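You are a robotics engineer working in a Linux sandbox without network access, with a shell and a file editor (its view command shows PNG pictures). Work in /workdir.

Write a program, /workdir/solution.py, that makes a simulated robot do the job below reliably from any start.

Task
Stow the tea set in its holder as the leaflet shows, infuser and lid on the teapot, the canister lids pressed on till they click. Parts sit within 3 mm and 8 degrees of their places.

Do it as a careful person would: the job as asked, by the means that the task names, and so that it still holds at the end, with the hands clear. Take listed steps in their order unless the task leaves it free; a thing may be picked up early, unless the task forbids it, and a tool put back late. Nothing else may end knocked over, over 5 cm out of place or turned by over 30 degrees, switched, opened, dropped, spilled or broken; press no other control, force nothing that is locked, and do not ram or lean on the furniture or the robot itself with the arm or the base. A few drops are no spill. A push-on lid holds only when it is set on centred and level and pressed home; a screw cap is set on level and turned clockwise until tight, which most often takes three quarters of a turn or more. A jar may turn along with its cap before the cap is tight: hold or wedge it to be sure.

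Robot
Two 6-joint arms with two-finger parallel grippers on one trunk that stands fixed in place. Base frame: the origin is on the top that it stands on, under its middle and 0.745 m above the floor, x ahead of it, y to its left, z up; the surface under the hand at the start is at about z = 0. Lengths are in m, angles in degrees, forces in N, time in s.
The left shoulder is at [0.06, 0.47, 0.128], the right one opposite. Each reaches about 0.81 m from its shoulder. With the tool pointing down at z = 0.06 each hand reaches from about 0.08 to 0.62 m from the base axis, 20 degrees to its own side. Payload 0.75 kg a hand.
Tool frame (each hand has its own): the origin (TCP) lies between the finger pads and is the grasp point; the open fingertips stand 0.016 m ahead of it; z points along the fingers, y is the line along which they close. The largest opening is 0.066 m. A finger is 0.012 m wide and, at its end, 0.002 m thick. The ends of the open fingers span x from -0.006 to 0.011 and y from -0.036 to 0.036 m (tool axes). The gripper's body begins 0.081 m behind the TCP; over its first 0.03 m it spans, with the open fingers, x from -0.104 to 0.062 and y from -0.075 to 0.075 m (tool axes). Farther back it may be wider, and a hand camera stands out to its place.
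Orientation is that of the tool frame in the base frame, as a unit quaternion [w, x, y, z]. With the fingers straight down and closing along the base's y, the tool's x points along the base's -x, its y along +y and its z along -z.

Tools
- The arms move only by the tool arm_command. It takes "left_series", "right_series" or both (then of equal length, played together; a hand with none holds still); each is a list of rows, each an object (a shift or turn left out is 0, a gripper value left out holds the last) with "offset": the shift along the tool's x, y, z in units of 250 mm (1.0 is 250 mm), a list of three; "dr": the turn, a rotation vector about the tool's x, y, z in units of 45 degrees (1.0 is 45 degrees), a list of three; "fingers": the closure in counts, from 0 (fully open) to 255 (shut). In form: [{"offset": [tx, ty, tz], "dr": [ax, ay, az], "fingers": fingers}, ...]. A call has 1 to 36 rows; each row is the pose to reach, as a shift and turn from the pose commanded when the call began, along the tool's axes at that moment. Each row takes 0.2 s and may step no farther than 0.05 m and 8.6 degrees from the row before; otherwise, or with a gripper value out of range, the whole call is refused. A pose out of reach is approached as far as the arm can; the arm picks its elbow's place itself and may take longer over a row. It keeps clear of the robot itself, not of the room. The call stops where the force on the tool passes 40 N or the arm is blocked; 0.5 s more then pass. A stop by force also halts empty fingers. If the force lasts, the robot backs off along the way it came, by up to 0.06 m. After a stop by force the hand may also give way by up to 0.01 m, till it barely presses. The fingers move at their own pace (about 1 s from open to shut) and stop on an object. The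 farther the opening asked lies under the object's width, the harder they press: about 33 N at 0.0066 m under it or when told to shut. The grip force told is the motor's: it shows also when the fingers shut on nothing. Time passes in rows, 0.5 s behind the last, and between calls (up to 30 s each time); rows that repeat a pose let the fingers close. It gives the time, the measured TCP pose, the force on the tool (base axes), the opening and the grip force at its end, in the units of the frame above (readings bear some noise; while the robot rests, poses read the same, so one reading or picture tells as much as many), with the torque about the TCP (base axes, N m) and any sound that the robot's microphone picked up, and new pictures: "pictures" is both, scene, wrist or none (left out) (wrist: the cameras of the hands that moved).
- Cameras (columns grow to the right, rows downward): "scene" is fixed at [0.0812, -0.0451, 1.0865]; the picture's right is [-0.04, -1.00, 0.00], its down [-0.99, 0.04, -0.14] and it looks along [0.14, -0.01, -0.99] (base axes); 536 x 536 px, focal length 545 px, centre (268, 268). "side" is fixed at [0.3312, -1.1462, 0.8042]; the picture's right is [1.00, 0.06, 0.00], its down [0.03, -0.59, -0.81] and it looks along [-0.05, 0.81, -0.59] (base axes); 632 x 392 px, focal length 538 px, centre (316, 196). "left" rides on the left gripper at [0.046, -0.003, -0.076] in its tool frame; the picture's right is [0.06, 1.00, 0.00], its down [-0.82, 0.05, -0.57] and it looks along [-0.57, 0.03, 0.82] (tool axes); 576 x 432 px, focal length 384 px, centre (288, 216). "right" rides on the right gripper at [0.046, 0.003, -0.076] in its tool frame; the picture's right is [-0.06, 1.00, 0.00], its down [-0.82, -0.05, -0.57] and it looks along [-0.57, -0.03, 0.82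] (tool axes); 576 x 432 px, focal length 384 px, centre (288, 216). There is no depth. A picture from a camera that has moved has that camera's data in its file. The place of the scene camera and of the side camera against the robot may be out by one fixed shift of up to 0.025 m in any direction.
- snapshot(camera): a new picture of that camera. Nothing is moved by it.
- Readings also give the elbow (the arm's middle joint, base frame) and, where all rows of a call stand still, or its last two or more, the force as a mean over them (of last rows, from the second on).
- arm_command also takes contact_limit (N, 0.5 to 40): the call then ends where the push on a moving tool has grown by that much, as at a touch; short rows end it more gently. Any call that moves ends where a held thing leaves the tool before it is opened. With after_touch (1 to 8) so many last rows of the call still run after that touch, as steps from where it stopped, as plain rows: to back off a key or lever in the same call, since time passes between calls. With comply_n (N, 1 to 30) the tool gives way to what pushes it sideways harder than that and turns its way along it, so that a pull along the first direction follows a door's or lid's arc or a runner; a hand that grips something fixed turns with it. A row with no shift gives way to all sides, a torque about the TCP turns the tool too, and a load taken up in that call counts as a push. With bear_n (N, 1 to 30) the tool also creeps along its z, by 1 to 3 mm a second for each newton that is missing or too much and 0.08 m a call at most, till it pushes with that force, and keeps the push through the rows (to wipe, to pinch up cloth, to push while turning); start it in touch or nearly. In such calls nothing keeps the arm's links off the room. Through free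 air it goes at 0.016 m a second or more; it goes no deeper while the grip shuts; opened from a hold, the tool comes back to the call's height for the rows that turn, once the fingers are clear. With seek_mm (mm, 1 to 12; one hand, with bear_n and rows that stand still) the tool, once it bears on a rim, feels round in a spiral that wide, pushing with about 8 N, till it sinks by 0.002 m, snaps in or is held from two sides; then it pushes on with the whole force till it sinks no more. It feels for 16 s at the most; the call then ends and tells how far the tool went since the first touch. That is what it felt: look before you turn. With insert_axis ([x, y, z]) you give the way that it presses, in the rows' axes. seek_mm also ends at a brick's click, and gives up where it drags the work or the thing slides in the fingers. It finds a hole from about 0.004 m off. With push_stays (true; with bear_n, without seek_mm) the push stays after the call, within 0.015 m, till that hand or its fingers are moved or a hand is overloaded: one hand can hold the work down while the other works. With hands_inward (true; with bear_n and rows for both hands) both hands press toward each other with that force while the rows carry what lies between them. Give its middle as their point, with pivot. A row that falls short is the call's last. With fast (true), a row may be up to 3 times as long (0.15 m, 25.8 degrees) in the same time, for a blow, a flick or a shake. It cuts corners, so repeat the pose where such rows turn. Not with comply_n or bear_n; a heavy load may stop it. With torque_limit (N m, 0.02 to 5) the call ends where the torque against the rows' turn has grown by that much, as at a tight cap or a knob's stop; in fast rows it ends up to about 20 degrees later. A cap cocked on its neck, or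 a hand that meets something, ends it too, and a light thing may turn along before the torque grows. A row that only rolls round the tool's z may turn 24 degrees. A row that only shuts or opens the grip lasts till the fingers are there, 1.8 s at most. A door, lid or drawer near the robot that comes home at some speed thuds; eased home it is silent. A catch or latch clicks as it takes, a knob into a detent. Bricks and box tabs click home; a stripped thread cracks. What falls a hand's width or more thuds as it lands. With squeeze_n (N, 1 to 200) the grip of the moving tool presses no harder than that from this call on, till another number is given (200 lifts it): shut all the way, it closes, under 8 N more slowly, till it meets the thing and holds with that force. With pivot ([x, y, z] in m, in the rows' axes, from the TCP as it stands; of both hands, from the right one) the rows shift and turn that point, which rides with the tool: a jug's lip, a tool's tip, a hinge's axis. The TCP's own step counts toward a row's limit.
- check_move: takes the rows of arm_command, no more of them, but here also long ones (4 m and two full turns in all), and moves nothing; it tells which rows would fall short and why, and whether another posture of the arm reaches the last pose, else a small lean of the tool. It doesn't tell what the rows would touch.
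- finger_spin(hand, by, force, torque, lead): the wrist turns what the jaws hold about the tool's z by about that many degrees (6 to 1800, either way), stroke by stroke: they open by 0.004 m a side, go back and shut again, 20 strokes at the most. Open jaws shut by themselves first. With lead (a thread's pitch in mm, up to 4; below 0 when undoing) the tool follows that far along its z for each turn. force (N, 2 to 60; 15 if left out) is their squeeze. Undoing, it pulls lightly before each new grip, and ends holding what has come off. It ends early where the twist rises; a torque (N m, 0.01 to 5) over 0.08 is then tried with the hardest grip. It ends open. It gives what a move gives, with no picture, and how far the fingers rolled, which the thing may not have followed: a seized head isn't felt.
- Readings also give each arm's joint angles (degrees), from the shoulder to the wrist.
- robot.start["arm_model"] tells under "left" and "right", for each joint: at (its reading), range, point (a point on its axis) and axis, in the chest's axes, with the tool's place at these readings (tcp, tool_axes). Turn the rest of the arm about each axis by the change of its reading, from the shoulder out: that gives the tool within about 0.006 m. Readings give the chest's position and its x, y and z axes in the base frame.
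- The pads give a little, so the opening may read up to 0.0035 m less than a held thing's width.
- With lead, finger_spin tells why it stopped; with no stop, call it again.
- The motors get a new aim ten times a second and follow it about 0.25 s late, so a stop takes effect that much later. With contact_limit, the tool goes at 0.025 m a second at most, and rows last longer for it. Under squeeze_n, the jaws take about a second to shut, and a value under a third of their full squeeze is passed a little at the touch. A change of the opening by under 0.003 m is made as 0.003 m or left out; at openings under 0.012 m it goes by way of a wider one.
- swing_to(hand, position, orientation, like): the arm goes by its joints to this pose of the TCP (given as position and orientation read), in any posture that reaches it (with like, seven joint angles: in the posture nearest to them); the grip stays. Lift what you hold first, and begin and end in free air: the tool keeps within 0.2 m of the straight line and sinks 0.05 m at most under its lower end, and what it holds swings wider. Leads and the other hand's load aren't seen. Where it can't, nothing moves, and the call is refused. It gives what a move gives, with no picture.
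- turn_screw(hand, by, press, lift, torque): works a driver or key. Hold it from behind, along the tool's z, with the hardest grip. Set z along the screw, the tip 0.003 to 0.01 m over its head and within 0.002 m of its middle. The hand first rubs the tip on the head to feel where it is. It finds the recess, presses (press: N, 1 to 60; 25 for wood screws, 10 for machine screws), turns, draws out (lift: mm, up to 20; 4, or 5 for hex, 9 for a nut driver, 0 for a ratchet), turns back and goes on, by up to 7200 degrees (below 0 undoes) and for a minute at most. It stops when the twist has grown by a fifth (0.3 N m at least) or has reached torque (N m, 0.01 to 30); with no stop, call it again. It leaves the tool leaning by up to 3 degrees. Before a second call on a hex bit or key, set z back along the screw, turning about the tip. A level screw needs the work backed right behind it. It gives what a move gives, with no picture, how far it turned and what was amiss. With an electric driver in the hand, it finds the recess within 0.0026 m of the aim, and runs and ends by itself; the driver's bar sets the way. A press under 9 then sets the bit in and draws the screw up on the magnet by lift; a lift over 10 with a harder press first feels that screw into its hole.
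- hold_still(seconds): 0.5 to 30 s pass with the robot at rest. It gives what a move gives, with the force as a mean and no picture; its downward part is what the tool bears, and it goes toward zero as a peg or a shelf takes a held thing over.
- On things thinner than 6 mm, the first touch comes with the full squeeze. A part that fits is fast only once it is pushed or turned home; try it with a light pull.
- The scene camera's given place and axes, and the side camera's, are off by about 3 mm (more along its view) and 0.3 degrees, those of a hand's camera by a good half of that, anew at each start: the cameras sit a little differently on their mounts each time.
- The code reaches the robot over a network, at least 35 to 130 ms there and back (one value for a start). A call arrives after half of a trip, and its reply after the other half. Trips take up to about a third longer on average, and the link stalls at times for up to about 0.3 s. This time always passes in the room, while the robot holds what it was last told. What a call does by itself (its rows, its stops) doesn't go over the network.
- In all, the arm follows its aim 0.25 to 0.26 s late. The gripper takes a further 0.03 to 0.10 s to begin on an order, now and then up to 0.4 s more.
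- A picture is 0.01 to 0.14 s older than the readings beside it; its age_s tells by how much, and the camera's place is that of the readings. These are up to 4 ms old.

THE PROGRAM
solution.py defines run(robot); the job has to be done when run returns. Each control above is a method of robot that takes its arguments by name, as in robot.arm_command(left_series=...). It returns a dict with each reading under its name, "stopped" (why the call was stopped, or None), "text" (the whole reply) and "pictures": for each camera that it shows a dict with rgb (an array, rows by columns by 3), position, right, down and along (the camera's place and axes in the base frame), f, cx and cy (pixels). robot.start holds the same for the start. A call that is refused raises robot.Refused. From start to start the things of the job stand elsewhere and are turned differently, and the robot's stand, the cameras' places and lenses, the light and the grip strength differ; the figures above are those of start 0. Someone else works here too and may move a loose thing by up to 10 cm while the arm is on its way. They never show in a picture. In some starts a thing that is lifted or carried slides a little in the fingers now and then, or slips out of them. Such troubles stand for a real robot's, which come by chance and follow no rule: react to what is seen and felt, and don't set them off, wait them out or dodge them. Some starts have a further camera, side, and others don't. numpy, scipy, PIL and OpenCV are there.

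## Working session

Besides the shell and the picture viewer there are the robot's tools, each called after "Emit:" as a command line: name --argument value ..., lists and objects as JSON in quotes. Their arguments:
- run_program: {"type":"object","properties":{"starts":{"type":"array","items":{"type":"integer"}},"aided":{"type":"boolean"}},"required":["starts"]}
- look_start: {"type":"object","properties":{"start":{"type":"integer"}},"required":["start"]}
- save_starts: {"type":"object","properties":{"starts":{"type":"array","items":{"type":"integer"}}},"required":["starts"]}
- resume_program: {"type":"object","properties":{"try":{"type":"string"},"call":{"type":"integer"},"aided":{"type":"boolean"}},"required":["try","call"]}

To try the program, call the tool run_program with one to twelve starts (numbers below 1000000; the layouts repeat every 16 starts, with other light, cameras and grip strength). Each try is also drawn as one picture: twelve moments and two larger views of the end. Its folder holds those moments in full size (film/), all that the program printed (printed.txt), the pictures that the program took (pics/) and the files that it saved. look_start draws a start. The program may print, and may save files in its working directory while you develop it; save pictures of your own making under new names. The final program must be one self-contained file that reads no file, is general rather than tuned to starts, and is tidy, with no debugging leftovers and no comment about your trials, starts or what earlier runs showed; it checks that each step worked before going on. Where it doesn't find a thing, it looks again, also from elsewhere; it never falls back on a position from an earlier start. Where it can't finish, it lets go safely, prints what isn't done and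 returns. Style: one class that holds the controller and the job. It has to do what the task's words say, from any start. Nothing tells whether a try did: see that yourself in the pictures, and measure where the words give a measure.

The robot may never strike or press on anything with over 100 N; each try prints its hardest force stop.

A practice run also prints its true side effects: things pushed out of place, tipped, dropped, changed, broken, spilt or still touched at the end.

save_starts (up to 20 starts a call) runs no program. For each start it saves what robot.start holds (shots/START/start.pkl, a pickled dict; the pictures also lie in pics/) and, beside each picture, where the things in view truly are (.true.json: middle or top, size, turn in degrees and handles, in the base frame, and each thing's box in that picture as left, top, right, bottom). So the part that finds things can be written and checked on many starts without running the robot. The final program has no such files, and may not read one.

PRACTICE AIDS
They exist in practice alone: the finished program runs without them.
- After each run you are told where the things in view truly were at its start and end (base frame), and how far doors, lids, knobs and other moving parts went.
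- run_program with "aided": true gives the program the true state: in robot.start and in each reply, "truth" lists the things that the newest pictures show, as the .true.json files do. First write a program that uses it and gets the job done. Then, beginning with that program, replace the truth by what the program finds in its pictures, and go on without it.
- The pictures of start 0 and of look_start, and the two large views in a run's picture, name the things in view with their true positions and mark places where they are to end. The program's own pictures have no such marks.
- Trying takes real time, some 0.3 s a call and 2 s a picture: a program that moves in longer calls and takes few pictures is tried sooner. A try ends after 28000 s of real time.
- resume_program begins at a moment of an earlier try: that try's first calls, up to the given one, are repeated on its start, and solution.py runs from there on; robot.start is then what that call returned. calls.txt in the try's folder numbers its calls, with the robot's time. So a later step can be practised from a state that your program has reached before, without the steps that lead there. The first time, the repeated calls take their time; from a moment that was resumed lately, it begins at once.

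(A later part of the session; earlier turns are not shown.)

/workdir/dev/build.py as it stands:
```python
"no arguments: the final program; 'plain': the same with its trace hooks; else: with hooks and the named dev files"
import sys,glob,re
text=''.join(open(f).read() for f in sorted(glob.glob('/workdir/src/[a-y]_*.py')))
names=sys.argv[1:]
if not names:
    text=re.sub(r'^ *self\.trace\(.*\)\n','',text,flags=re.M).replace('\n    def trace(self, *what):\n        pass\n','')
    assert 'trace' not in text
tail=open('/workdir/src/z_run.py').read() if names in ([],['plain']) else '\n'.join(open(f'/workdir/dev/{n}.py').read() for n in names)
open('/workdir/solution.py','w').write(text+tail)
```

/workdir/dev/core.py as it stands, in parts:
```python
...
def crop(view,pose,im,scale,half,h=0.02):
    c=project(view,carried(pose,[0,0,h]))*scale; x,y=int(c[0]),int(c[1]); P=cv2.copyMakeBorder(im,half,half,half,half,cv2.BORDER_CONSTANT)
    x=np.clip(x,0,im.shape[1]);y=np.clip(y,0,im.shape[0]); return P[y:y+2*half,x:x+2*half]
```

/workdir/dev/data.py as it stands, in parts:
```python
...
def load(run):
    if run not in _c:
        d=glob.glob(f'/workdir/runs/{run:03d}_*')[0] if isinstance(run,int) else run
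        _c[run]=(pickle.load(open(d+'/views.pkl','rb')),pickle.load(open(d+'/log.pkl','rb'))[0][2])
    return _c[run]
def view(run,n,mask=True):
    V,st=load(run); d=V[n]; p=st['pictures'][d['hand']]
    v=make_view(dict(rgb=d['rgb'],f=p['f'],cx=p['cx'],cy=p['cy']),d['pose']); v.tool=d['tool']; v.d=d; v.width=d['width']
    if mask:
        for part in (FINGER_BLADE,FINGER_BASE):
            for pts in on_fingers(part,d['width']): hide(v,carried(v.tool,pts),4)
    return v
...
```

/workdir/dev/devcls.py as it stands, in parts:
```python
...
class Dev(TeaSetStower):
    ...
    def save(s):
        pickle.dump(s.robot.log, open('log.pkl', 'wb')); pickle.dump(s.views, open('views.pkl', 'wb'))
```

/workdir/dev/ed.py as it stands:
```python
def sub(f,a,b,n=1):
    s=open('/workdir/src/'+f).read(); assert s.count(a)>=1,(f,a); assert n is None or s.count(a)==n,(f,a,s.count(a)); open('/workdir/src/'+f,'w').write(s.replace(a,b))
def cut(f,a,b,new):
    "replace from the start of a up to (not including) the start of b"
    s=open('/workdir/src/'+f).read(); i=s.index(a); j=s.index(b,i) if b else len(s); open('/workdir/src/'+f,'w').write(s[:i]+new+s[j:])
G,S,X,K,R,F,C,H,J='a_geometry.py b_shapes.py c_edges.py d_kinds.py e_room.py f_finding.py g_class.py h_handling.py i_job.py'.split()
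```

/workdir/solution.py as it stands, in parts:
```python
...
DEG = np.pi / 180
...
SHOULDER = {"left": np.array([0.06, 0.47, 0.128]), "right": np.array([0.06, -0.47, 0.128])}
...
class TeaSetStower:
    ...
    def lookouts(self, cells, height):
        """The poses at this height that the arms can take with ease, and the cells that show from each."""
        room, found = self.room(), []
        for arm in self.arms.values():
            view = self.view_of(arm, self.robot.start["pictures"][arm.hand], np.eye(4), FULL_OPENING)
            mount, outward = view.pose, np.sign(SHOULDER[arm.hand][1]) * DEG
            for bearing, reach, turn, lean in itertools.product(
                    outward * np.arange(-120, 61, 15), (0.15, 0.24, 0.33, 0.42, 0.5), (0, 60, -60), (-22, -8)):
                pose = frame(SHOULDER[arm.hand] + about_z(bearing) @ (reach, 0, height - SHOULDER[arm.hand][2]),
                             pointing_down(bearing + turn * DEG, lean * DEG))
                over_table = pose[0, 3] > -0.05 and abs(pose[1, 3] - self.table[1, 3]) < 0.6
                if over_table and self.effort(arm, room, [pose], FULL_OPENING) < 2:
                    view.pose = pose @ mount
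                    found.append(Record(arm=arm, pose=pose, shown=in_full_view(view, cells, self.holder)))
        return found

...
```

```bash
cd /workdir/dev; cat > /tmp/e5.py <<'E'
from ed import *
sub(C,'''            mount, outward = view.pose, np.sign(SHOULDER[arm.hand][1]) * DEG
            for bearing, reach, turn, lean in itertools.product(
                    outward * np.arange(-120, 61, 15), (0.15, 0.24, 0.33, 0.42, 0.5), (0, 60, -60), (-22, -8)):
''','''            # Between its shoulder and the wall, the left arm would be caught in a corner.
            mount, bearings = view.pose, DEG * np.arange(-120, 61 if arm.hand == "left" else 121, 15)
            for bearing, reach, turn, lean in itertools.product(
                    bearings, (0.15, 0.24, 0.33, 0.42, 0.5), (0, 60, -60), (-22, -8)):
''')
E
PYTHONPATH=. python /tmp/e5.py; cd ..; cat dev/x_all.py; python dev/build.py; python dev/lint.py; wc -l solution.py; cat dev/judge.py
```

```text
def run(robot):
    s = Dev(robot)
    try: s.run()
    except Exception: say(traceback.format_exc()); print(traceback.format_exc())
    finally: s.save()
unused local holder_shape {'eye'}
unused local flat_shape {'eye'}
unused local fingers_shape {'eye'}
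2031 lines; 0 longer than 120 []
2030 solution.py
"rows: start, holder x y yaw, then x y (mm) of the 8 cups, teapot, infuser, lid, pitcher, black, gold, tongs, and yaw of teapot, pitcher, tongs"
import sys,numpy as np
ROW=(111,37,-37,-111); cups=np.array([(x,y) for x in (-49,11) for y in ROW],float)
rest=np.array([(76,48-2.4),(76,48),(76,48),(76,-51),(76,130),(76,-130),(-96,0)],float); names=['cup']*8+['teapot','infuser','lid','pitcher','black','gold','tongs']
for l in sys.stdin:
    if not l.strip(): continue
    v=np.array(l.split(),float); P=v[4:34].reshape(-1,2)-v[1:3]; best=None
    for a in np.radians(v[3]+90+np.linspace(-.5,.5,11)):
        Q=P@np.array([[np.cos(a),-np.sin(a)],[np.sin(a),np.cos(a)]]); D=np.linalg.norm(Q[:8,None]-cups,axis=2)
        e=np.r_[D.min(1),np.linalg.norm(Q[8:]-rest,axis=1)]
        if best is None or e@e<best[0]: best=(e@e,e,len(set(D.argmin(1))))
    e=best[1]; print(int(v[0]),'pockets',best[2],'worst',[(names[i],round(float(e[i]),1)) for i in np.argsort(-e)[:3]],'yaw off',v[34:]-v[3])
```

```bash
cd /workdir; rm -rf src_036; cp -r src src_036; md5sum solution.py; grep -c trace solution.py
```

```text
88f55de1beac9592e6c3fc88e22e0015  solution.py
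0
```

Emit:
run_program --starts '[112,113,114,115,116,117,118,119,120,121,122,123]'

```text
start 112: the program ran to its end; ended at 971 s after 589 calls; force stops 0; side effects: none; picture: runs/036_start112/film.png
truly, at the start (base frame, m): tea set holder middle [0.347, 0.02, 0.015], turned -90.0 degrees; tasting cup middle [0.003, 0.323, 0.018], turned 171.0 degrees; aroma cup middle [0.091, 0.307, 0.025], turned 47.0 degrees; tasting cup middle [0.203, 0.278, 0.018], turned 6.0 degrees; aroma cup middle [0.181, 0.074, 0.025], turned 17.0 degrees; tasting cup middle [0.226, -0.249, 0.018], turned -35.0 degrees; aroma cup middle [0.541, -0.303, 0.025], turned 108.0 degrees; tasting cup middle [0.223, -0.441, 0.018], turned -53.0 degrees; aroma cup middle [0.401, -0.303, 0.025], turned 118.0 degrees; clay teapot middle [0.445, 0.279, 0.023], turned -162.0 degrees; tea infuser middle [0.238, 0.357, 0.019], turned 108.0 degrees; teapot lid middle [0.16, 0.152, 0.013], turned -84.0 degrees; tea pitcher middle [0.365, -0.233, 0.03], turned 17.0 degrees; black tea canister middle [0.425, -0.406, 0.03], turned -47.0 degrees; gold tea canister middle [0.132, -0.187, 0.03], turned -1.0 degrees; pair of tea tongs middle [0.311, 0.314, 0.008], turned -101.0 degrees
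truly, at the end (base frame, m): tea set holder middle [0.347, 0.02, 0.015], turned -90.0 degrees; tasting cup middle [0.298, 0.131, 0.034], turned -113.0 degrees; aroma cup middle [0.359, 0.13, 0.037], turned 108.0 degrees; tasting cup middle [0.298, 0.057, 0.034], turned 36.0 degrees; aroma cup middle [0.359, 0.056, 0.037], turned 77.0 degrees; tasting cup middle [0.299, -0.016, 0.034], turned -65.0 degrees; aroma cup middle [0.358, -0.016, 0.037], turned 107.0 degrees; tasting cup middle [0.299, -0.091, 0.034], turned -38.0 degrees; aroma cup middle [0.358, -0.091, 0.037], turned 102.0 degrees; clay teapot middle [0.423, 0.064, 0.035], turned -89.0 degrees; tea infuser middle [0.423, 0.067, 0.048], turned 92.0 degrees; teapot lid middle [0.424, 0.067, 0.073], turned -54.0 degrees; tea pitcher middle [0.424, -0.03, 0.042], turned -89.0 degrees; black tea canister middle [0.423, 0.15, 0.042], turned 28.0 degrees; gold tea canister middle [0.423, -0.11, 0.042], turned -33.0 degrees; pair of tea tongs middle [0.252, 0.021, 0.032], turned -90.0 degrees
The tea set is stowed.

start 113: the program ran to its end; ended at 904 s after 578 calls; force stops 0; side effects: none; picture: runs/036_start113/film.png
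truly, at the start (base frame, m): tea set holder middle [0.368, -0.017, 0.015], turned -93.0 degrees; tasting cup middle [0.047, 0.312, 0.018], turned 102.0 degrees; aroma cup middle [0.271, 0.514, 0.025], turned -118.0 degrees; tasting cup middle [0.312, 0.314, 0.018], turned -155.0 degrees; aroma cup middle [0.433, 0.436, 0.025], turned -19.0 degrees; tasting cup middle [0.266, -0.288, 0.018], turned -2.0 degrees; aroma cup middle [0.326, -0.38, 0.025], turned -59.0 degrees; tasting cup middle [0.335, -0.483, 0.018], turned 4.0 degrees; aroma cup middle [0.242, -0.225, 0.025], turned 89.0 degrees; clay teapot middle [0.426, 0.281, 0.023], turned -7.0 degrees; tea infuser middle [0.188, 0.254, 0.019], turned 23.0 degrees; teapot lid middle [0.108, 0.074, 0.013], turned 115.0 degrees; tea pitcher middle [0.15, -0.279, 0.03], turned 34.0 degrees; black tea canister middle [0.347, -0.275, 0.03], turned 8.0 degrees; gold tea canister middle [0.044, -0.286, 0.03], turned -121.0 degrees; pair of tea tongs middle [0.155, -0.062, 0.008], turned 83.0 degrees
truly, at the end (base frame, m): tea set holder middle [0.368, -0.017, 0.015], turned -93.0 degrees; tasting cup middle [0.321, 0.025, 0.034], turned 173.0 degrees; aroma cup middle [0.386, 0.093, 0.037], turned -152.0 degrees; tasting cup middle [0.326, 0.096, 0.034], turned -159.0 degrees; aroma cup middle [0.381, 0.021, 0.037], turned -36.0 degrees; tasting cup middle [0.317, -0.049, 0.034], turned -20.0 degrees; aroma cup middle [0.373, -0.128, 0.037], turned -78.0 degrees; tasting cup middle [0.313, -0.125, 0.034], turned 30.0 degrees; aroma cup middle [0.376, -0.053, 0.037], turned 39.0 degrees; clay teapot middle [0.447, 0.024, 0.035], turned -93.0 degrees; tea infuser middle [0.447, 0.027, 0.048], turned 34.0 degrees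; teapot lid middle [0.447, 0.026, 0.073], turned 156.0 degrees; tea pitcher middle [0.441, -0.073, 0.042], turned -94.0 degrees; black tea canister middle [0.453, 0.108, 0.042], turned 49.0 degrees; gold tea canister middle [0.436, -0.15, 0.042], turned 176.0 degrees; pair of tea tongs middle [0.273, -0.011, 0.032], turned -93.0 degrees
The tea set is stowed.

start 114: the program ran to its end; ended at 995 s after 621 calls; force stops 0; side effects: none; picture: runs/036_start114/film.png
truly, at the start (base frame, m): tea set holder middle [0.356, -0.001, 0.015], turned -89.0 degrees; tasting cup middle [0.146, 0.321, 0.018], turned -18.0 degrees; aroma cup middle [0.186, -0.063, 0.025], turned 170.0 degrees; tasting cup middle [0.113, -0.069, 0.018], turned -164.0 degrees; aroma cup middle [0.246, 0.402, 0.025], turned -147.0 degrees; tasting cup middle [0.032, -0.275, 0.018], turned 145.0 degrees; aroma cup middle [-0.013, -0.087, 0.025], turned -66.0 degrees; tasting cup middle [0.527, -0.327, 0.018], turned -51.0 degrees; aroma cup middle [0.236, -0.509, 0.025], turned 15.0 degrees; clay teapot middle [0.558, 0.293, 0.023], turned -5.0 degrees; tea infuser middle [0.19, 0.519, 0.019], turned -94.0 degrees; teapot lid middle [0.456, 0.231, 0.013], turned -123.0 degrees; tea pitcher middle [0.428, -0.229, 0.03], turned -94.0 degrees; black tea canister middle [0.414, -0.34, 0.03], turned 132.0 degrees; gold tea canister middle [0.27, -0.215, 0.03], turned -160.0 degrees; pair of tea tongs middle [0.056, 0.116, 0.008], turned -27.0 degrees
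truly, at the end (base frame, m): tea set holder middle [0.356, -0.001, 0.015], turned -89.0 degrees; tasting cup middle [0.306, 0.108, 0.034], turned 14.0 degrees; aroma cup middle [0.368, 0.036, 0.037], turned -129.0 degrees; tasting cup middle [0.306, 0.035, 0.034], turned -132.0 degrees; aroma cup middle [0.367, 0.11, 0.037], turned -147.0 degrees; tasting cup middle [0.307, -0.038, 0.034], turned 86.0 degrees; aroma cup middle [0.367, -0.038, 0.037], turned 175.0 degrees; tasting cup middle [0.309, -0.112, 0.034], turned -34.0 degrees; aroma cup middle [0.368, -0.111, 0.037], turned 46.0 degrees; clay teapot middle [0.432, 0.044, 0.035], turned -89.0 degrees; tea infuser middle [0.431, 0.047, 0.048], turned -90.0 degrees; teapot lid middle [0.43, 0.048, 0.073], turned -138.0 degrees; tea pitcher middle [0.432, -0.051, 0.042], turned -88.0 degrees; black tea canister middle [0.43, 0.129, 0.042], turned -151.0 degrees; gold tea canister middle [0.434, -0.13, 0.042], turned -160.0 degrees; pair of tea tongs middle [0.261, -0.002, 0.032], turned -89.0 degrees
Setback: the infuser is not where it was.
The tea set is stowed.

start 115: the program ran to its end; ended at 938 s after 579 calls; force stops 0; side effects: none; picture: runs/036_start115/film.png
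truly, at the start (base frame, m): tea set holder middle [0.366, 0.047, 0.015], turned -86.0 degrees; tasting cup middle [0.085, 0.162, 0.018], turned -155.0 degrees; aroma cup middle [0.178, 0.361, 0.025], turned 100.0 degrees; tasting cup middle [0.078, -0.102, 0.018], turned -114.0 degrees; aroma cup middle [0.288, 0.259, 0.025], turned 65.0 degrees; tasting cup middle [0.315, -0.304, 0.018], turned -145.0 degrees; aroma cup middle [0.254, -0.19, 0.025], turned -14.0 degrees; tasting cup middle [0.466, -0.176, 0.018], turned 116.0 degrees; aroma cup middle [0.254, -0.374, 0.025], turned 107.0 degrees; clay teapot middle [0.343, 0.337, 0.023], turned -12.0 degrees; tea infuser middle [0.448, 0.316, 0.019], turned -117.0 degrees; teapot lid middle [0.247, 0.438, 0.013], turned -124.0 degrees; tea pitcher middle [0.472, -0.27, 0.03], turned 108.0 degrees; black tea canister middle [0.242, -0.454, 0.03], turned -14.0 degrees; gold tea canister middle [0.329, -0.211, 0.03], turned -84.0 degrees; pair of tea tongs middle [-0.001, 0.216, 0.008], turned 114.0 degrees
truly, at the end (base frame, m): tea set holder middle [0.366, 0.047, 0.015], turned -86.0 degrees; tasting cup middle [0.31, 0.154, 0.034], turned -90.0 degrees; aroma cup middle [0.37, 0.158, 0.037], turned 149.0 degrees; tasting cup middle [0.314, 0.081, 0.034], turned -156.0 degrees; aroma cup middle [0.375, 0.084, 0.037], turned 100.0 degrees; tasting cup middle [0.326, -0.067, 0.034], turned -140.0 degrees; aroma cup middle [0.38, 0.01, 0.037], turned -40.0 degrees; tasting cup middle [0.32, 0.007, 0.034], turned 89.0 degrees; aroma cup middle [0.385, -0.063, 0.037], turned 96.0 degrees; clay teapot middle [0.439, 0.097, 0.035], turned -86.0 degrees; tea infuser middle [0.438, 0.1, 0.048], turned -129.0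 degrees; teapot lid middle [0.438, 0.101, 0.073], turned -150.0 degrees; tea pitcher middle [0.446, 0.001, 0.042], turned -84.0 degrees; black tea canister middle [0.433, 0.181, 0.042], turned 81.0 degrees; gold tea canister middle [0.452, -0.077, 0.042], turned -81.0 degrees; pair of tea tongs middle [0.272, 0.04, 0.032], turned -86.0 degrees
The tea set is stowed.

start 116: the program ran to its end; ended at 865 s after 579 calls; force stops 0; side effects: none; picture: runs/036_start116/film.png
truly, at the start (base frame, m): tea set holder middle [0.36, -0.038, 0.015], turned -90.0 degrees; tasting cup middle [0.148, 0.295, 0.018], turned -165.0 degrees; aroma cup middle [0.109, 0.219, 0.025], turned 19.0 degrees; tasting cup middle [0.462, 0.415, 0.018], turned -153.0 degrees; aroma cup middle [0.131, 0.09, 0.025], turned 5.0 degrees; tasting cup middle [0.117, -0.083, 0.018], turned -131.0 degrees; aroma cup middle [0.427, -0.268, 0.025], turned 28.0 degrees; tasting cup middle [0.126, -0.328, 0.018], turned 67.0 degrees; aroma cup middle [0.33, -0.521, 0.025], turned -36.0 degrees; clay teapot middle [0.321, 0.229, 0.023], turned -11.0 degrees; tea infuser middle [0.222, 0.306, 0.019], turned -176.0 degrees; teapot lid middle [0.4, 0.321, 0.013], turned -88.0 degrees; tea pitcher middle [0.226, -0.302, 0.03], turned 6.0 degrees; black tea canister middle [0.324, -0.343, 0.03], turned 116.0 degrees; gold tea canister middle [0.478, -0.36, 0.03], turned 166.0 degrees; pair of tea tongs middle [0.195, -0.029, 0.008], turned -104.0 degrees
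truly, at the end (base frame, m): tea set holder middle [0.36, -0.038, 0.015], turned -90.0 degrees; tasting cup middle [0.311, -0.001, 0.034], turned -119.0 degrees; aroma cup middle [0.37, 0.074, 0.037], turned 95.0 degrees; tasting cup middle [0.31, 0.074, 0.034], turned -167.0 degrees; aroma cup middle [0.371, -0.001, 0.037], turned -25.0 degrees; tasting cup middle [0.312, -0.074, 0.034], turned -175.0 degrees; aroma cup middle [0.372, -0.073, 0.037], turned 8.0 degrees; tasting cup middle [0.311, -0.148, 0.034], turned 8.0 degrees; aroma cup middle [0.372, -0.149, 0.037], turned -5.0 degrees; clay teapot middle [0.435, 0.008, 0.035], turned -89.0 degrees; tea infuser middle [0.436, 0.012, 0.048], turned 169.0 degrees; teapot lid middle [0.436, 0.011, 0.073], turned -118.0 degrees; tea pitcher middle [0.436, -0.087, 0.042], turned -89.0 degrees; black tea canister middle [0.436, 0.093, 0.042], turned 113.0 degrees; gold tea canister middle [0.438, -0.167, 0.042], turned -178.0 degrees; pair of tea tongs middle [0.263, -0.038, 0.032], turned -90.0 degrees
Setback: the black lid is not where it was.
The tea set is stowed.

start 117: the program ran to its end; ended at 971 s after 635 calls; force stops 0; side effects: none; picture: runs/036_start117/film.png
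truly, at the start (base frame, m): tea set holder middle [0.377, -0.088, 0.015], turned -91.0 degrees; tasting cup middle [0.11, 0.193, 0.018], turned 13.0 degrees; aroma cup middle [0.2, -0.023, 0.025], turned -59.0 degrees; tasting cup middle [0.292, 0.153, 0.018], turned 30.0 degrees; aroma cup middle [0.421, 0.148, 0.025], turned -130.0 degrees; tasting cup middle [0.376, -0.592, 0.018], turned -136.0 degrees; aroma cup middle [0.336, -0.352, 0.025], turned -115.0 degrees; tasting cup middle [0.029, -0.279, 0.018], turned 88.0 degrees; aroma cup middle [0.273, -0.316, 0.025], turned 94.0 degrees; clay teapot middle [0.209, 0.433, 0.023], turned 44.0 degrees; tea infuser middle [0.251, 0.256, 0.019], turned 175.0 degrees; teapot lid middle [0.453, 0.26, 0.013], turned -166.0 degrees; tea pitcher middle [0.201, -0.184, 0.03], turned 82.0 degrees; black tea canister middle [0.183, -0.258, 0.03], turned 124.0 degrees; gold tea canister middle [0.537, -0.396, 0.03], turned -88.0 degrees; pair of tea tongs middle [0.143, 0.077, 0.008], turned 161.0 degrees
truly, at the end (base frame, m): tea set holder middle [0.377, -0.088, 0.015], turned -91.0 degrees; tasting cup middle [0.328, 0.024, 0.034], turned 73.0 degrees; aroma cup middle [0.389, -0.051, 0.037], turned -106.0 degrees; tasting cup middle [0.328, -0.05, 0.034], turned 44.0 degrees; aroma cup middle [0.39, 0.023, 0.037], turned -100.0 degrees; tasting cup middle [0.326, -0.198, 0.034], turned -92.0 degrees; aroma cup middle [0.387, -0.2, 0.037], turned -131.0 degrees; tasting cup middle [0.327, -0.124, 0.034], turned 42.0 degrees; aroma cup middle [0.388, -0.125, 0.037], turned 79.0 degrees; clay teapot middle [0.454, -0.045, 0.035], turned -90.0 degrees; tea infuser middle [0.453, -0.041, 0.048], turned -141.0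 degrees; teapot lid middle [0.453, -0.041, 0.073], turned -152.0 degrees; tea pitcher middle [0.453, -0.14, 0.042], turned -92.0 degrees; black tea canister middle [0.455, 0.042, 0.042], turned 48.0 degrees; gold tea canister middle [0.452, -0.219, 0.042], turned -58.0 degrees; pair of tea tongs middle [0.281, -0.086, 0.032], turned -90.0 degrees
Setback: the black canister does not go into its place.
The tea set is stowed.

start 118: the program ran to its end; ended at 954 s after 594 calls; force stops 0; side effects: none; picture: runs/036_start118/film.png
truly, at the start (base frame, m): tea set holder middle [0.353, 0.036, 0.015], turned -96.0 degrees; tasting cup middle [0.234, 0.284, 0.018], turned 124.0 degrees; aroma cup middle [0.146, 0.284, 0.025], turned -70.0 degrees; tasting cup middle [0.101, 0.183, 0.018], turned 75.0 degrees; aroma cup middle [0.272, 0.362, 0.025], turned 59.0 degrees; tasting cup middle [0.013, -0.314, 0.018], turned 141.0 degrees; aroma cup middle [0.192, -0.2, 0.025], turned 145.0 degrees; tasting cup middle [0.109, -0.22, 0.018], turned -142.0 degrees; aroma cup middle [0.124, 0.014, 0.025], turned -173.0 degrees; clay teapot middle [0.383, 0.33, 0.023], turned 28.0 degrees; tea infuser middle [0.225, 0.462, 0.019], turned -149.0 degrees; teapot lid middle [0.368, 0.431, 0.013], turned -56.0 degrees; tea pitcher middle [0.114, -0.09, 0.03], turned 79.0 degrees; black tea canister middle [0.218, -0.448, 0.03], turned 159.0 degrees; gold tea canister middle [0.265, -0.275, 0.03], turned -171.0 degrees; pair of tea tongs middle [0.179, 0.041, 0.008], turned -85.0 degrees
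truly, at the end (base frame, m): tea set holder middle [0.353, 0.036, 0.015], turned -96.0 degrees; tasting cup middle [0.317, 0.151, 0.034], turned 133.0 degrees; aroma cup middle [0.367, 0.072, 0.037], turned -31.0 degrees; tasting cup middle [0.308, 0.077, 0.034], turned 114.0 degrees; aroma cup middle [0.377, 0.145, 0.037], turned 68.0 degrees; tasting cup middle [0.293, -0.069, 0.034], turned 165.0 degrees; aroma cup middle [0.351, -0.076, 0.037], turned 93.0 degrees; tasting cup middle [0.299, 0.005, 0.034], turned -179.0 degrees; aroma cup middle [0.36, -0.002, 0.037], turned 166.0 degrees; clay teapot middle [0.435, 0.073, 0.035], turned -97.0 degrees; tea infuser middle [0.434, 0.074, 0.048], turned 94.0 degrees; teapot lid middle [0.434, 0.074, 0.073], turned -107.0 degrees; tea pitcher middle [0.424, -0.025, 0.042], turned -96.0 degrees; black tea canister middle [0.443, 0.156, 0.042], turned -147.0 degrees; gold tea canister middle [0.415, -0.101, 0.042], turned -163.0 degrees; pair of tea tongs middle [0.258, 0.046, 0.032], turned -97.0 degrees
The tea set is stowed.

start 119: the program ran to its end; ended at 932 s after 595 calls; force stops 0; side effects: none; picture: runs/036_start119/film.png
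truly, at the start (base frame, m): tea set holder middle [0.383, 0.122, 0.015], turned -88.0 degrees; tasting cup middle [0.233, 0.439, 0.018], turned -85.0 degrees; aroma cup middle [0.194, 0.334, 0.025], turned 47.0 degrees; tasting cup middle [0.102, 0.322, 0.018], turned -45.0 degrees; aroma cup middle [0.505, 0.475, 0.025], turned 68.0 degrees; tasting cup middle [0.193, -0.297, 0.018], turned -136.0 degrees; aroma cup middle [0.404, -0.141, 0.025], turned -14.0 degrees; tasting cup middle [0.216, -0.146, 0.018], turned -98.0 degrees; aroma cup middle [0.307, -0.182, 0.025], turned -3.0 degrees; clay teapot middle [0.365, 0.371, 0.023], turned 139.0 degrees; tea infuser middle [0.154, 0.57, 0.019], turned -101.0 degrees; teapot lid middle [0.407, 0.482, 0.013], turned 180.0 degrees; tea pitcher middle [0.292, -0.105, 0.03], turned -73.0 degrees; black tea canister middle [0.094, -0.294, 0.03], turned -28.0 degrees; gold tea canister middle [0.5, -0.23, 0.03], turned -56.0 degrees; pair of tea tongs middle [0.062, 0.157, 0.008], turned 82.0 degrees
truly, at the end (base frame, m): tea set holder middle [0.383, 0.122, 0.015], turned -88.0 degrees; tasting cup middle [0.332, 0.23, 0.034], turned -99.0 degrees; aroma cup middle [0.392, 0.158, 0.037], turned 78.0 degrees; tasting cup middle [0.333, 0.159, 0.034], turned 1.0 degrees; aroma cup middle [0.391, 0.233, 0.037], turned 37.0 degrees; tasting cup middle [0.338, 0.01, 0.034], turned -165.0 degrees; aroma cup middle [0.396, 0.085, 0.037], turned 17.0 degrees; tasting cup middle [0.336, 0.084, 0.034], turned -66.0 degrees; aroma cup middle [0.397, 0.01, 0.037], turned -16.0 degrees; clay teapot middle [0.457, 0.169, 0.035], turned -89.0 degrees; tea infuser middle [0.456, 0.172, 0.048], turned 124.0 degrees; teapot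 lid middle [0.457, 0.172, 0.073], turned 151.0 degrees; tea pitcher middle [0.461, 0.073, 0.042], turned -89.0 degrees; black tea canister middle [0.456, 0.254, 0.042], turned -10.0 degrees; gold tea canister middle [0.463, -0.006, 0.042], turned -39.0 degrees; pair of tea tongs middle [0.288, 0.12, 0.032], turned -88.0 degrees
Setback: the aroma cup is not where it was.
The tea set is stowed.

start 120: the program ran to its end; ended at 1077 s after 638 calls; force stops 0; side effects: none; picture: runs/036_start120/film.png
truly, at the start (base frame, m): tea set holder middle [0.35, -0.046, 0.015], turned -88.0 degrees; tasting cup middle [0.402, 0.321, 0.018], turned 15.0 degrees; aroma cup middle [0.301, 0.3, 0.025], turned 8.0 degrees; tasting cup middle [0.136, 0.072, 0.018], turned 115.0 degrees; aroma cup middle [0.059, 0.148, 0.025], turned 29.0 degrees; tasting cup middle [0.198, -0.565, 0.018], turned -176.0 degrees; aroma cup middle [0.192, -0.453, 0.025], turned 110.0 degrees; tasting cup middle [0.207, -0.388, 0.018], turned -99.0 degrees; aroma cup middle [0.458, -0.468, 0.025], turned -88.0 degrees; clay teapot middle [0.216, 0.203, 0.023], turned -72.0 degrees; tea infuser middle [0.115, 0.248, 0.019], turned -163.0 degrees; teapot lid middle [0.473, 0.226, 0.013], turned 139.0 degrees; tea pitcher middle [0.395, -0.324, 0.03], turned -103.0 degrees; black tea canister middle [0.125, -0.209, 0.03], turned -173.0 degrees; gold tea canister middle [0.492, -0.404, 0.03], turned 178.0 degrees; pair of tea tongs middle [0.129, -0.063, 0.008], turned -165.0 degrees
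truly, at the end (base frame, m): tea set holder middle [0.35, -0.046, 0.015], turned -88.0 degrees; tasting cup middle [0.297, 0.061, 0.034], turned 18.0 degrees; aroma cup middle [0.356, 0.064, 0.037], turned 26.0 degrees; tasting cup middle [0.298, -0.01, 0.034], turned 88.0 degrees; aroma cup middle [0.359, -0.008, 0.037], turned 107.0 degrees; tasting cup middle [0.306, -0.158, 0.034], turned -98.0 degrees; aroma cup middle [0.363, -0.082, 0.037], turned 102.0 degrees; tasting cup middle [0.303, -0.085, 0.034], turned -97.0 degrees; aroma cup middle [0.365, -0.156, 0.037], turned -72.0 degrees; clay teapot middle [0.424, 0.0, 0.035], turned -88.0 degrees; tea infuser middle [0.424, 0.004, 0.048], turned 108.0 degrees; teapot lid middle [0.424, 0.005, 0.073], turned 111.0 degrees; tea pitcher middle [0.429, -0.093, 0.042], turned -88.0 degrees; black tea canister middle [0.421, 0.086, 0.042], turned -155.0 degrees; gold tea canister middle [0.431, -0.173, 0.042], turned -165.0 degrees; pair of tea tongs middle [0.253, -0.05, 0.032], turned -88.0 degrees
The tea set is stowed.

start 121: the program ran to its end; ended at 899 s after 594 calls; force stops 0; side effects: none; picture: runs/036_start121/film.png
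truly, at the start (base frame, m): tea set holder middle [0.325, 0.001, 0.015], turned -87.0 degrees; tasting cup middle [0.214, 0.228, 0.018], turned 15.0 degrees; aroma cup middle [0.121, 0.164, 0.025], turned 170.0 degrees; tasting cup middle [0.005, 0.235, 0.018], turned -29.0 degrees; aroma cup middle [0.334, 0.528, 0.025], turned 2.0 degrees; tasting cup middle [0.148, -0.178, 0.018], turned -21.0 degrees; aroma cup middle [0.425, -0.211, 0.025], turned -86.0 degrees; tasting cup middle [0.125, -0.077, 0.018], turned 72.0 degrees; aroma cup middle [0.397, -0.359, 0.025], turned -105.0 degrees; clay teapot middle [0.459, 0.387, 0.023], turned 9.0 degrees; tea infuser middle [0.354, 0.228, 0.019], turned -140.0 degrees; teapot lid middle [0.482, 0.27, 0.013], turned 179.0 degrees; tea pitcher middle [0.044, -0.287, 0.03], turned -29.0 degrees; black tea canister middle [0.188, -0.29, 0.03], turned 173.0 degrees; gold tea canister middle [0.43, -0.285, 0.03], turned -94.0 degrees; pair of tea tongs middle [0.1, 0.05, 0.008], turned -63.0 degrees
truly, at the end (base frame, m): tea set holder middle [0.325, 0.001, 0.015], turned -87.0 degrees; tasting cup middle [0.275, 0.035, 0.034], turned 48.0 degrees; aroma cup middle [0.334, 0.039, 0.037], turned -126.0 degrees; tasting cup middle [0.27, 0.109, 0.034], turned 49.0 degrees; aroma cup middle [0.329, 0.111, 0.037], turned -25.0 degrees; tasting cup middle [0.282, -0.112, 0.034], turned -64.0 degrees; aroma cup middle [0.338, -0.035, 0.037], turned -98.0 degrees; tasting cup middle [0.279, -0.038, 0.034], turned 30.0 degrees; aroma cup middle [0.342, -0.109, 0.037], turned -102.0 degrees; clay teapot middle [0.398, 0.05, 0.035], turned -87.0 degrees; tea infuser middle [0.399, 0.052, 0.048], turned -153.0 degrees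; teapot lid middle [0.398, 0.052, 0.073], turned 122.0 degrees; tea pitcher middle [0.403, -0.046, 0.042], turned -86.0 degrees; black tea canister middle [0.395, 0.134, 0.042], turned -149.0 degrees; gold tea canister middle [0.408, -0.126, 0.042], turned -75.0 degrees; pair of tea tongs middle [0.23, -0.004, 0.032], turned -87.0 degrees
Setback: the teapot is not where it was.
Setback: the pitcher is turned otherwise than it seemed.
The tea set is stowed.

start 122: the program ran to its end; ended at 916 s after 568 calls; force stops 0; side effects: none; picture: runs/036_start122/film.png
truly, at the start (base frame, m): tea set holder middle [0.347, 0.02, 0.015], turned -90.0 degrees; tasting cup middle [0.28, 0.398, 0.018], turned -83.0 degrees; aroma cup middle [0.121, 0.208, 0.025], turned -97.0 degrees; tasting cup middle [0.166, 0.047, 0.018], turned -129.0 degrees; aroma cup middle [0.322, 0.337, 0.025], turned 95.0 degrees; tasting cup middle [0.288, -0.505, 0.018], turned -135.0 degrees; aroma cup middle [0.393, -0.266, 0.025], turned 60.0 degrees; tasting cup middle [0.299, -0.273, 0.018], turned 98.0 degrees; aroma cup middle [0.19, -0.408, 0.025], turned -54.0 degrees; clay teapot middle [0.488, 0.371, 0.023], turned -47.0 degrees; tea infuser middle [0.215, 0.488, 0.019], turned 134.0 degrees; teapot lid middle [0.404, 0.259, 0.013], turned 46.0 degrees; tea pitcher middle [0.078, -0.335, 0.03], turned 45.0 degrees; black tea canister middle [0.096, -0.125, 0.03], turned 91.0 degrees; gold tea canister middle [0.556, -0.293, 0.03], turned 144.0 degrees; pair of tea tongs middle [0.026, 0.211, 0.008], turned 65.0 degrees
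truly, at the end (base frame, m): tea set holder middle [0.347, 0.02, 0.015], turned -90.0 degrees; tasting cup middle [0.299, 0.13, 0.034], turned -99.0 degrees; aroma cup middle [0.358, 0.057, 0.037], turned -37.0 degrees; tasting cup middle [0.298, 0.056, 0.034], turned -84.0 degrees; aroma cup middle [0.358, 0.13, 0.037], turned 109.0 degrees; tasting cup middle [0.3, -0.091, 0.034], turned -90.0 degrees; aroma cup middle [0.359, -0.018, 0.037], turned 45.0 degrees; tasting cup middle [0.299, -0.016, 0.034], turned 114.0 degrees; aroma cup middle [0.359, -0.091, 0.037], turned -74.0 degrees; clay teapot middle [0.424, 0.064, 0.035], turned -89.0 degrees; tea infuser middle [0.423, 0.068, 0.048], turned 133.0 degrees; teapot lid middle [0.423, 0.069, 0.073], turned 31.0 degrees; tea pitcher middle [0.424, -0.031, 0.042], turned -95.0 degrees; black tea canister middle [0.424, 0.149, 0.042], turned 120.0 degrees; gold tea canister middle [0.423, -0.11, 0.042], turned 174.0 degrees; pair of tea tongs middle [0.252, 0.019, 0.032], turned -90.0 degrees
Setback: the infuser is not where it was.
The tea set is stowed.

start 123: the program ran to its end; ended at 893 s after 571 calls; force stops 0; side effects: none; picture: runs/036_start123/film.png
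truly, at the start (base frame, m): tea set holder middle [0.376, 0.125, 0.015], turned -91.0 degrees; tasting cup middle [0.213, 0.57, 0.018], turned -158.0 degrees; aroma cup middle [0.33, 0.414, 0.025], turned -30.0 degrees; tasting cup middle [0.105, 0.293, 0.018], turned -144.0 degrees; aroma cup middle [0.203, 0.373, 0.025], turned 134.0 degrees; tasting cup middle [0.413, -0.374, 0.018], turned -121.0 degrees; aroma cup middle [0.259, -0.28, 0.025], turned -99.0 degrees; tasting cup middle [0.376, -0.159, 0.018], turned 160.0 degrees; aroma cup middle [0.48, -0.188, 0.025], turned 150.0 degrees; clay teapot middle [0.481, 0.372, 0.023], turned 76.0 degrees; tea infuser middle [0.205, 0.472, 0.019], turned -35.0 degrees; teapot lid middle [0.317, 0.583, 0.013], turned -53.0 degrees; tea pitcher middle [0.108, -0.142, 0.03], turned 63.0 degrees; black tea canister middle [0.193, -0.06, 0.03], turned 24.0 degrees; gold tea canister middle [0.182, 0.112, 0.03], turned -1.0 degrees; pair of tea tongs middle [0.07, 0.151, 0.008], turned 68.0 degrees
truly, at the end (base frame, m): tea set holder middle [0.376, 0.125, 0.015], turned -91.0 degrees; tasting cup middle [0.329, 0.237, 0.034], turned 142.0 degrees; aroma cup middle [0.389, 0.236, 0.037], turned -30.0 degrees; tasting cup middle [0.328, 0.163, 0.034], turned -100.0 degrees; aroma cup middle [0.387, 0.162, 0.037], turned 149.0 degrees; tasting cup middle [0.325, 0.016, 0.034], turned -92.0 degrees; aroma cup middle [0.386, 0.014, 0.037], turned -114.0 degrees; tasting cup middle [0.327, 0.09, 0.034], turned 160.0 degrees; aroma cup middle [0.388, 0.088, 0.037], turned 149.0 degrees; clay teapot middle [0.453, 0.17, 0.035], turned -91.0 degrees; tea infuser middle [0.453, 0.172, 0.048], turned -111.0 degrees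; teapot lid middle [0.452, 0.172, 0.073], turned -118.0 degrees; tea pitcher middle [0.452, 0.074, 0.042], turned -90.0 degrees; black tea canister middle [0.454, 0.254, 0.042], turned 39.0 degrees; gold tea canister middle [0.451, -0.005, 0.042], turned -17.0 degrees; pair of tea tongs middle [0.28, 0.128, 0.032], turned -90.0 degrees
Setback: the teapot lid is not where it was.
The tea set is stowed.
```

```bash
cd /workdir; md5sum solution.py; python dev/judge.py <<'E'
112 347 20 -90 298 131 359 130 298 57 359 56 299 -16 358 -16 299 -91 358 -91 423 64 423 67 424 67 424 -30 423 150 423 -110 252 21 -89 -89 -90
113 368 -17 -93 321 25 386 93 326 96 381 21 317 -49 373 -128 313 -125 376 -53 447 24 447 27 447 26 441 -73 453 108 436 -150 273 -11 -93 -94 -93
114 356 -1 -89 306 108 368 36 306 35 367 110 307 -38 367 -38 309 -112 368 -111 432 44 431 47 430 48 432 -51 430 129 434 -130 261 -2 -89 -88 -89
115 366 47 -86 310 154 370 158 314 81 375 84 326 -67 380 10 320 7 385 -63 439 97 438 100 438 101 446 1 433 181 452 -77 272 40 -86 -84 -86
116 360 -38 -90 311 -1 370 74 310 74 371 -1 312 -74 372 -73 311 -148 372 -149 435 8 436 12 436 11 436 -87 436 93 438 -167 263 -38 -89 -89 -90
117 377 -88 -91 328 24 389 -51 328 -50 390 23 326 -198 387 -200 327 -124 388 -125 454 -45 453 -41 453 -41 453 -140 455 42 452 -219 281 -86 -90 -92 -90
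118 353 36 -96 317 151 367 72 308 77 377 145 293 -69 351 -76 299 5 360 -2 435 73 434 74 434 74 424 -25 443 156 415 -101 258 46 -97 -96 -97
119 383 122 -88 332 230 392 158 333 159 391 233 338 10 396 85 336 84 397 10 457 169 456 172 457 172 461 73 456 254 463 -6 288 120 -89 -89 -88
120 350 -46 -88 297 61 356 64 298 -10 359 -8 306 -158 363 -82 303 -85 365 -156 424 0 424 4 424 5 429 -93 421 86 431 -173 253 -50 -88 -88 -88
121 325 1 -87 275 35 334 39 270 109 329 111 282 -112 338 -35 279 -38 342 -109 398 50 399 52 398 52 403 -46 395 134 408 -126 230 -4 -87 -86 -87
122 347 20 -90 299 130 358 57 298 56 358 130 300 -91 359 -18 299 -16 359 -91 424 64 423 68 423 69 424 -31 424 149 423 -110 252 19 -89 -95 -90
123 376 125 -91 329 237 389 236 328 163 387 162 325 16 386 14 327 90 388 88 453 170 453 172 452 172 452 74 454 254 451 -5 280 128 -91 -90 -90
E
ls runs/036_start117 runs/036_start117/film; for d in runs/036*; do echo "$d: $(grep -ciE 'snap$|heard.*(snap|click)' $d/calls.txt)"; done; head -5 runs/036_start117/calls.txt
```

```text
88f55de1beac9592e6c3fc88e22e0015  solution.py
112 pockets 8 worst [('pitcher', 1.6), ('teapot', 1.5), ('cup', 1.4)] yaw off [1. 1. 0.]
113 pockets 8 worst [('cup', 2.1), ('cup', 1.9), ('cup', 1.8)] yaw off [ 0. -1.  0.]
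114 pockets 8 worst [('lid', 1.5), ('cup', 1.5), ('teapot', 1.5)] yaw off [0. 1. 0.]
115 pockets 8 worst [('tongs', 1.8), ('gold', 1.2), ('cup', 1.1)] yaw off [0. 2. 0.]
116 pockets 8 worst [('cup', 2.1), ('cup', 1.5), ('cup', 1.5)] yaw off [1. 1. 0.]
117 pockets 8 worst [('teapot', 1.7), ('cup', 1.4), ('black', 1.0)] yaw off [ 1. -1.  1.]
118 pockets 8 worst [('pitcher', 2.2), ('teapot', 1.4), ('cup', 1.3)] yaw off [-1.  0. -1.]
119 pockets 8 worst [('cup', 1.9), ('infuser', 1.6), ('cup', 1.6)] yaw off [-1. -1.  0.]
120 pockets 8 worst [('teapot', 2.6), ('cup', 2.0), ('cup', 1.8)] yaw off [0. 0. 0.]
121 pockets 8 worst [('cup', 2.0), ('cup', 1.1), ('gold', 1.1)] yaw off [0. 1. 0.]
122 pockets 8 worst [('teapot', 2.0), ('cup', 1.8), ('black', 1.7)] yaw off [ 1. -5.  0.]
123 pockets 8 worst [('tongs', 1.7), ('cup', 1.5), ('cup', 1.4)] yaw off [0. 1. 1.]
runs/036_start117:
calls.txt
film
film.png
pics
printed.txt
solution.py

runs/036_start117/film:
00_0s.png
01_37s.png
02_76s.png
03_119s.png
04_189s.png
05_262s.png
06_366s.png
07_485s.png
08_635s.png
09_743s.png
10_873s.png
11_971s.png
runs/036_start112: 0
runs/036_start113: 0
runs/036_start114: 0
runs/036_start115: 0
runs/036_start116: 0
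runs/036_start117: 0
runs/036_start118: 0
runs/036_start119: 0
runs/036_start120: 0
runs/036_start121: 0
runs/036_start122: 0
runs/036_start123: 0
1 1.0 s swing_to
2 2.8 s arm_command
3 3.6 s swing_to
4 5.5 s arm_command
5 5.6 s snapshot
```

View /workdir/runs/036_start117/film.png

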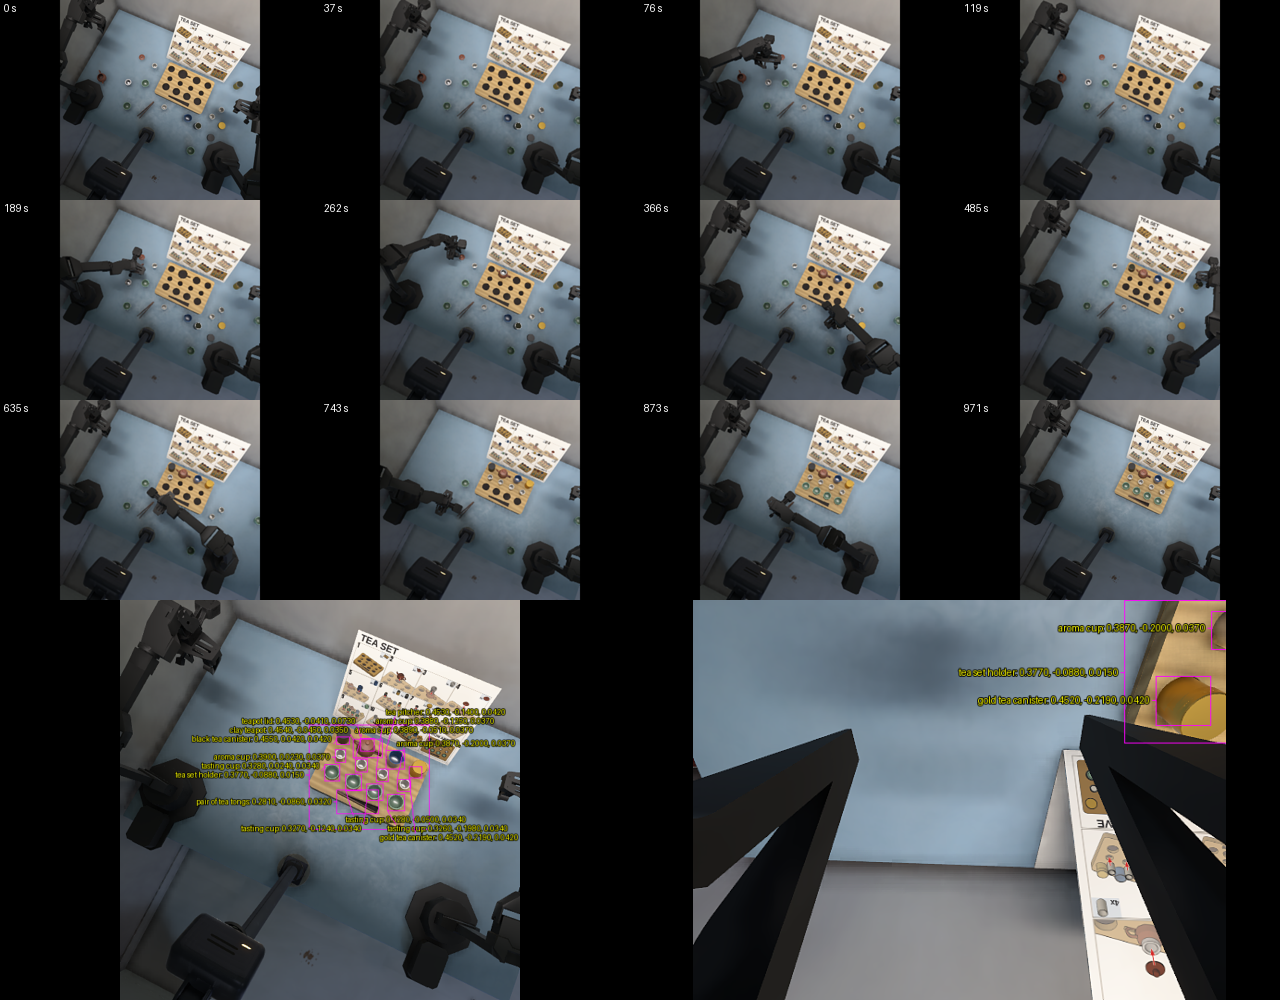

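```bash
cd /workdir; ls runs/036_start117/pics | tail -8; ls runs/036_start117/pics | wc -l; f=$(ls runs/036_start117/pics/*.json 2>/dev/null | tail -1); [ -n "$f" ] && cat $f; cat runs/036_start117/printed.txt; tail -3 runs/036_start117/calls.txt
```

```text
677_right.json
677_right.png
679_right.json
679_right.png
681_right.json
681_right.png
683_right.json
683_right.png
344
{"position": [0.2871, -0.2199, 0.1895], "right": [-0.4671, 0.8826, -0.0513], "down": [0.7174, 0.4123, 0.5615], "along": [0.5168, 0.2255, -0.8259], "f": 384.0, "cx": 288.0, "cy": 216.0, "age_s": 0.029}Setback: the black canister does not go into its place.
The tea set is stowed.
633 968.6 s arm_command
634 969.8 s arm_command
635 971.0 s arm_command
```

```bash
cd /workdir; cat > dev/lids.py <<'E'
"close-ups of both canister lids from the last hand pictures of unaided runs; stdin rows: start bx by gx gy (mm)"
import sys,glob,json,numpy as np,cv2
from PIL import Image
tiles=[]
for l in sys.stdin:
    v=l.split()
    if not v: continue
    d=glob.glob(f'/workdir/runs/{sys.argv[1]}_start{v[0]}')[0]
    J=sorted(glob.glob(d+'/pics/*.json'),key=lambda f:int(f.split('/')[-1].split('_')[0]))[-19:]
    for p in np.array(v[1:],float).reshape(2,2)/1e3:
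        best=None
        for f in J:
            c=json.load(open(f))
            if 'scene' in f or 'side' in f: continue
            q=np.array([c['right'],c['down'],c['along']])@(np.r_[p,0.066]-c['position']); u=q[:2]/q[2]*c['f']+(c['cx'],c['cy'])
            cost=abs(u[0]-288)/100+q[2]*20+max(0,u[1]-350)/30+max(0,80-u[1])/30
            if q[2]>0.03 and (best is None or cost<best[0]): best=(cost,f,u,c['f']/q[2]*0.048)
        _,f,u,r=best; im=Image.open(f[:-4]+'png').convert('RGB').crop((u[0]-r,u[1]-r,u[0]+r,u[1]+r)).resize((190,190),Image.LANCZOS)
        im=np.clip((np.array(im)/255.)**0.7*280,0,255).astype(np.uint8); cv2.putText(im,v[0],(3,16),0,0.55,(255,0,0),2); tiles.append(im)
tiles+=[np.zeros_like(tiles[0])]*(-len(tiles)%6)
Image.fromarray(np.vstack([np.hstack(tiles[i:i+6]) for i in range(0,len(tiles),6)])).save('/workdir/v/a.png')
E
python dev/lids.py 036 <<'E'
112 423 150 423 -110
113 453 108 436 -150
114 430 129 434 -130
115 433 181 452 -77
116 436 93 438 -167
117 455 42 452 -219
118 443 156 415 -101
119 456 254 463 -6
120 421 86 431 -173
121 395 134 408 -126
122 424 149 423 -110
123 454 254 451 -5
E
```

```text
(no output)
```

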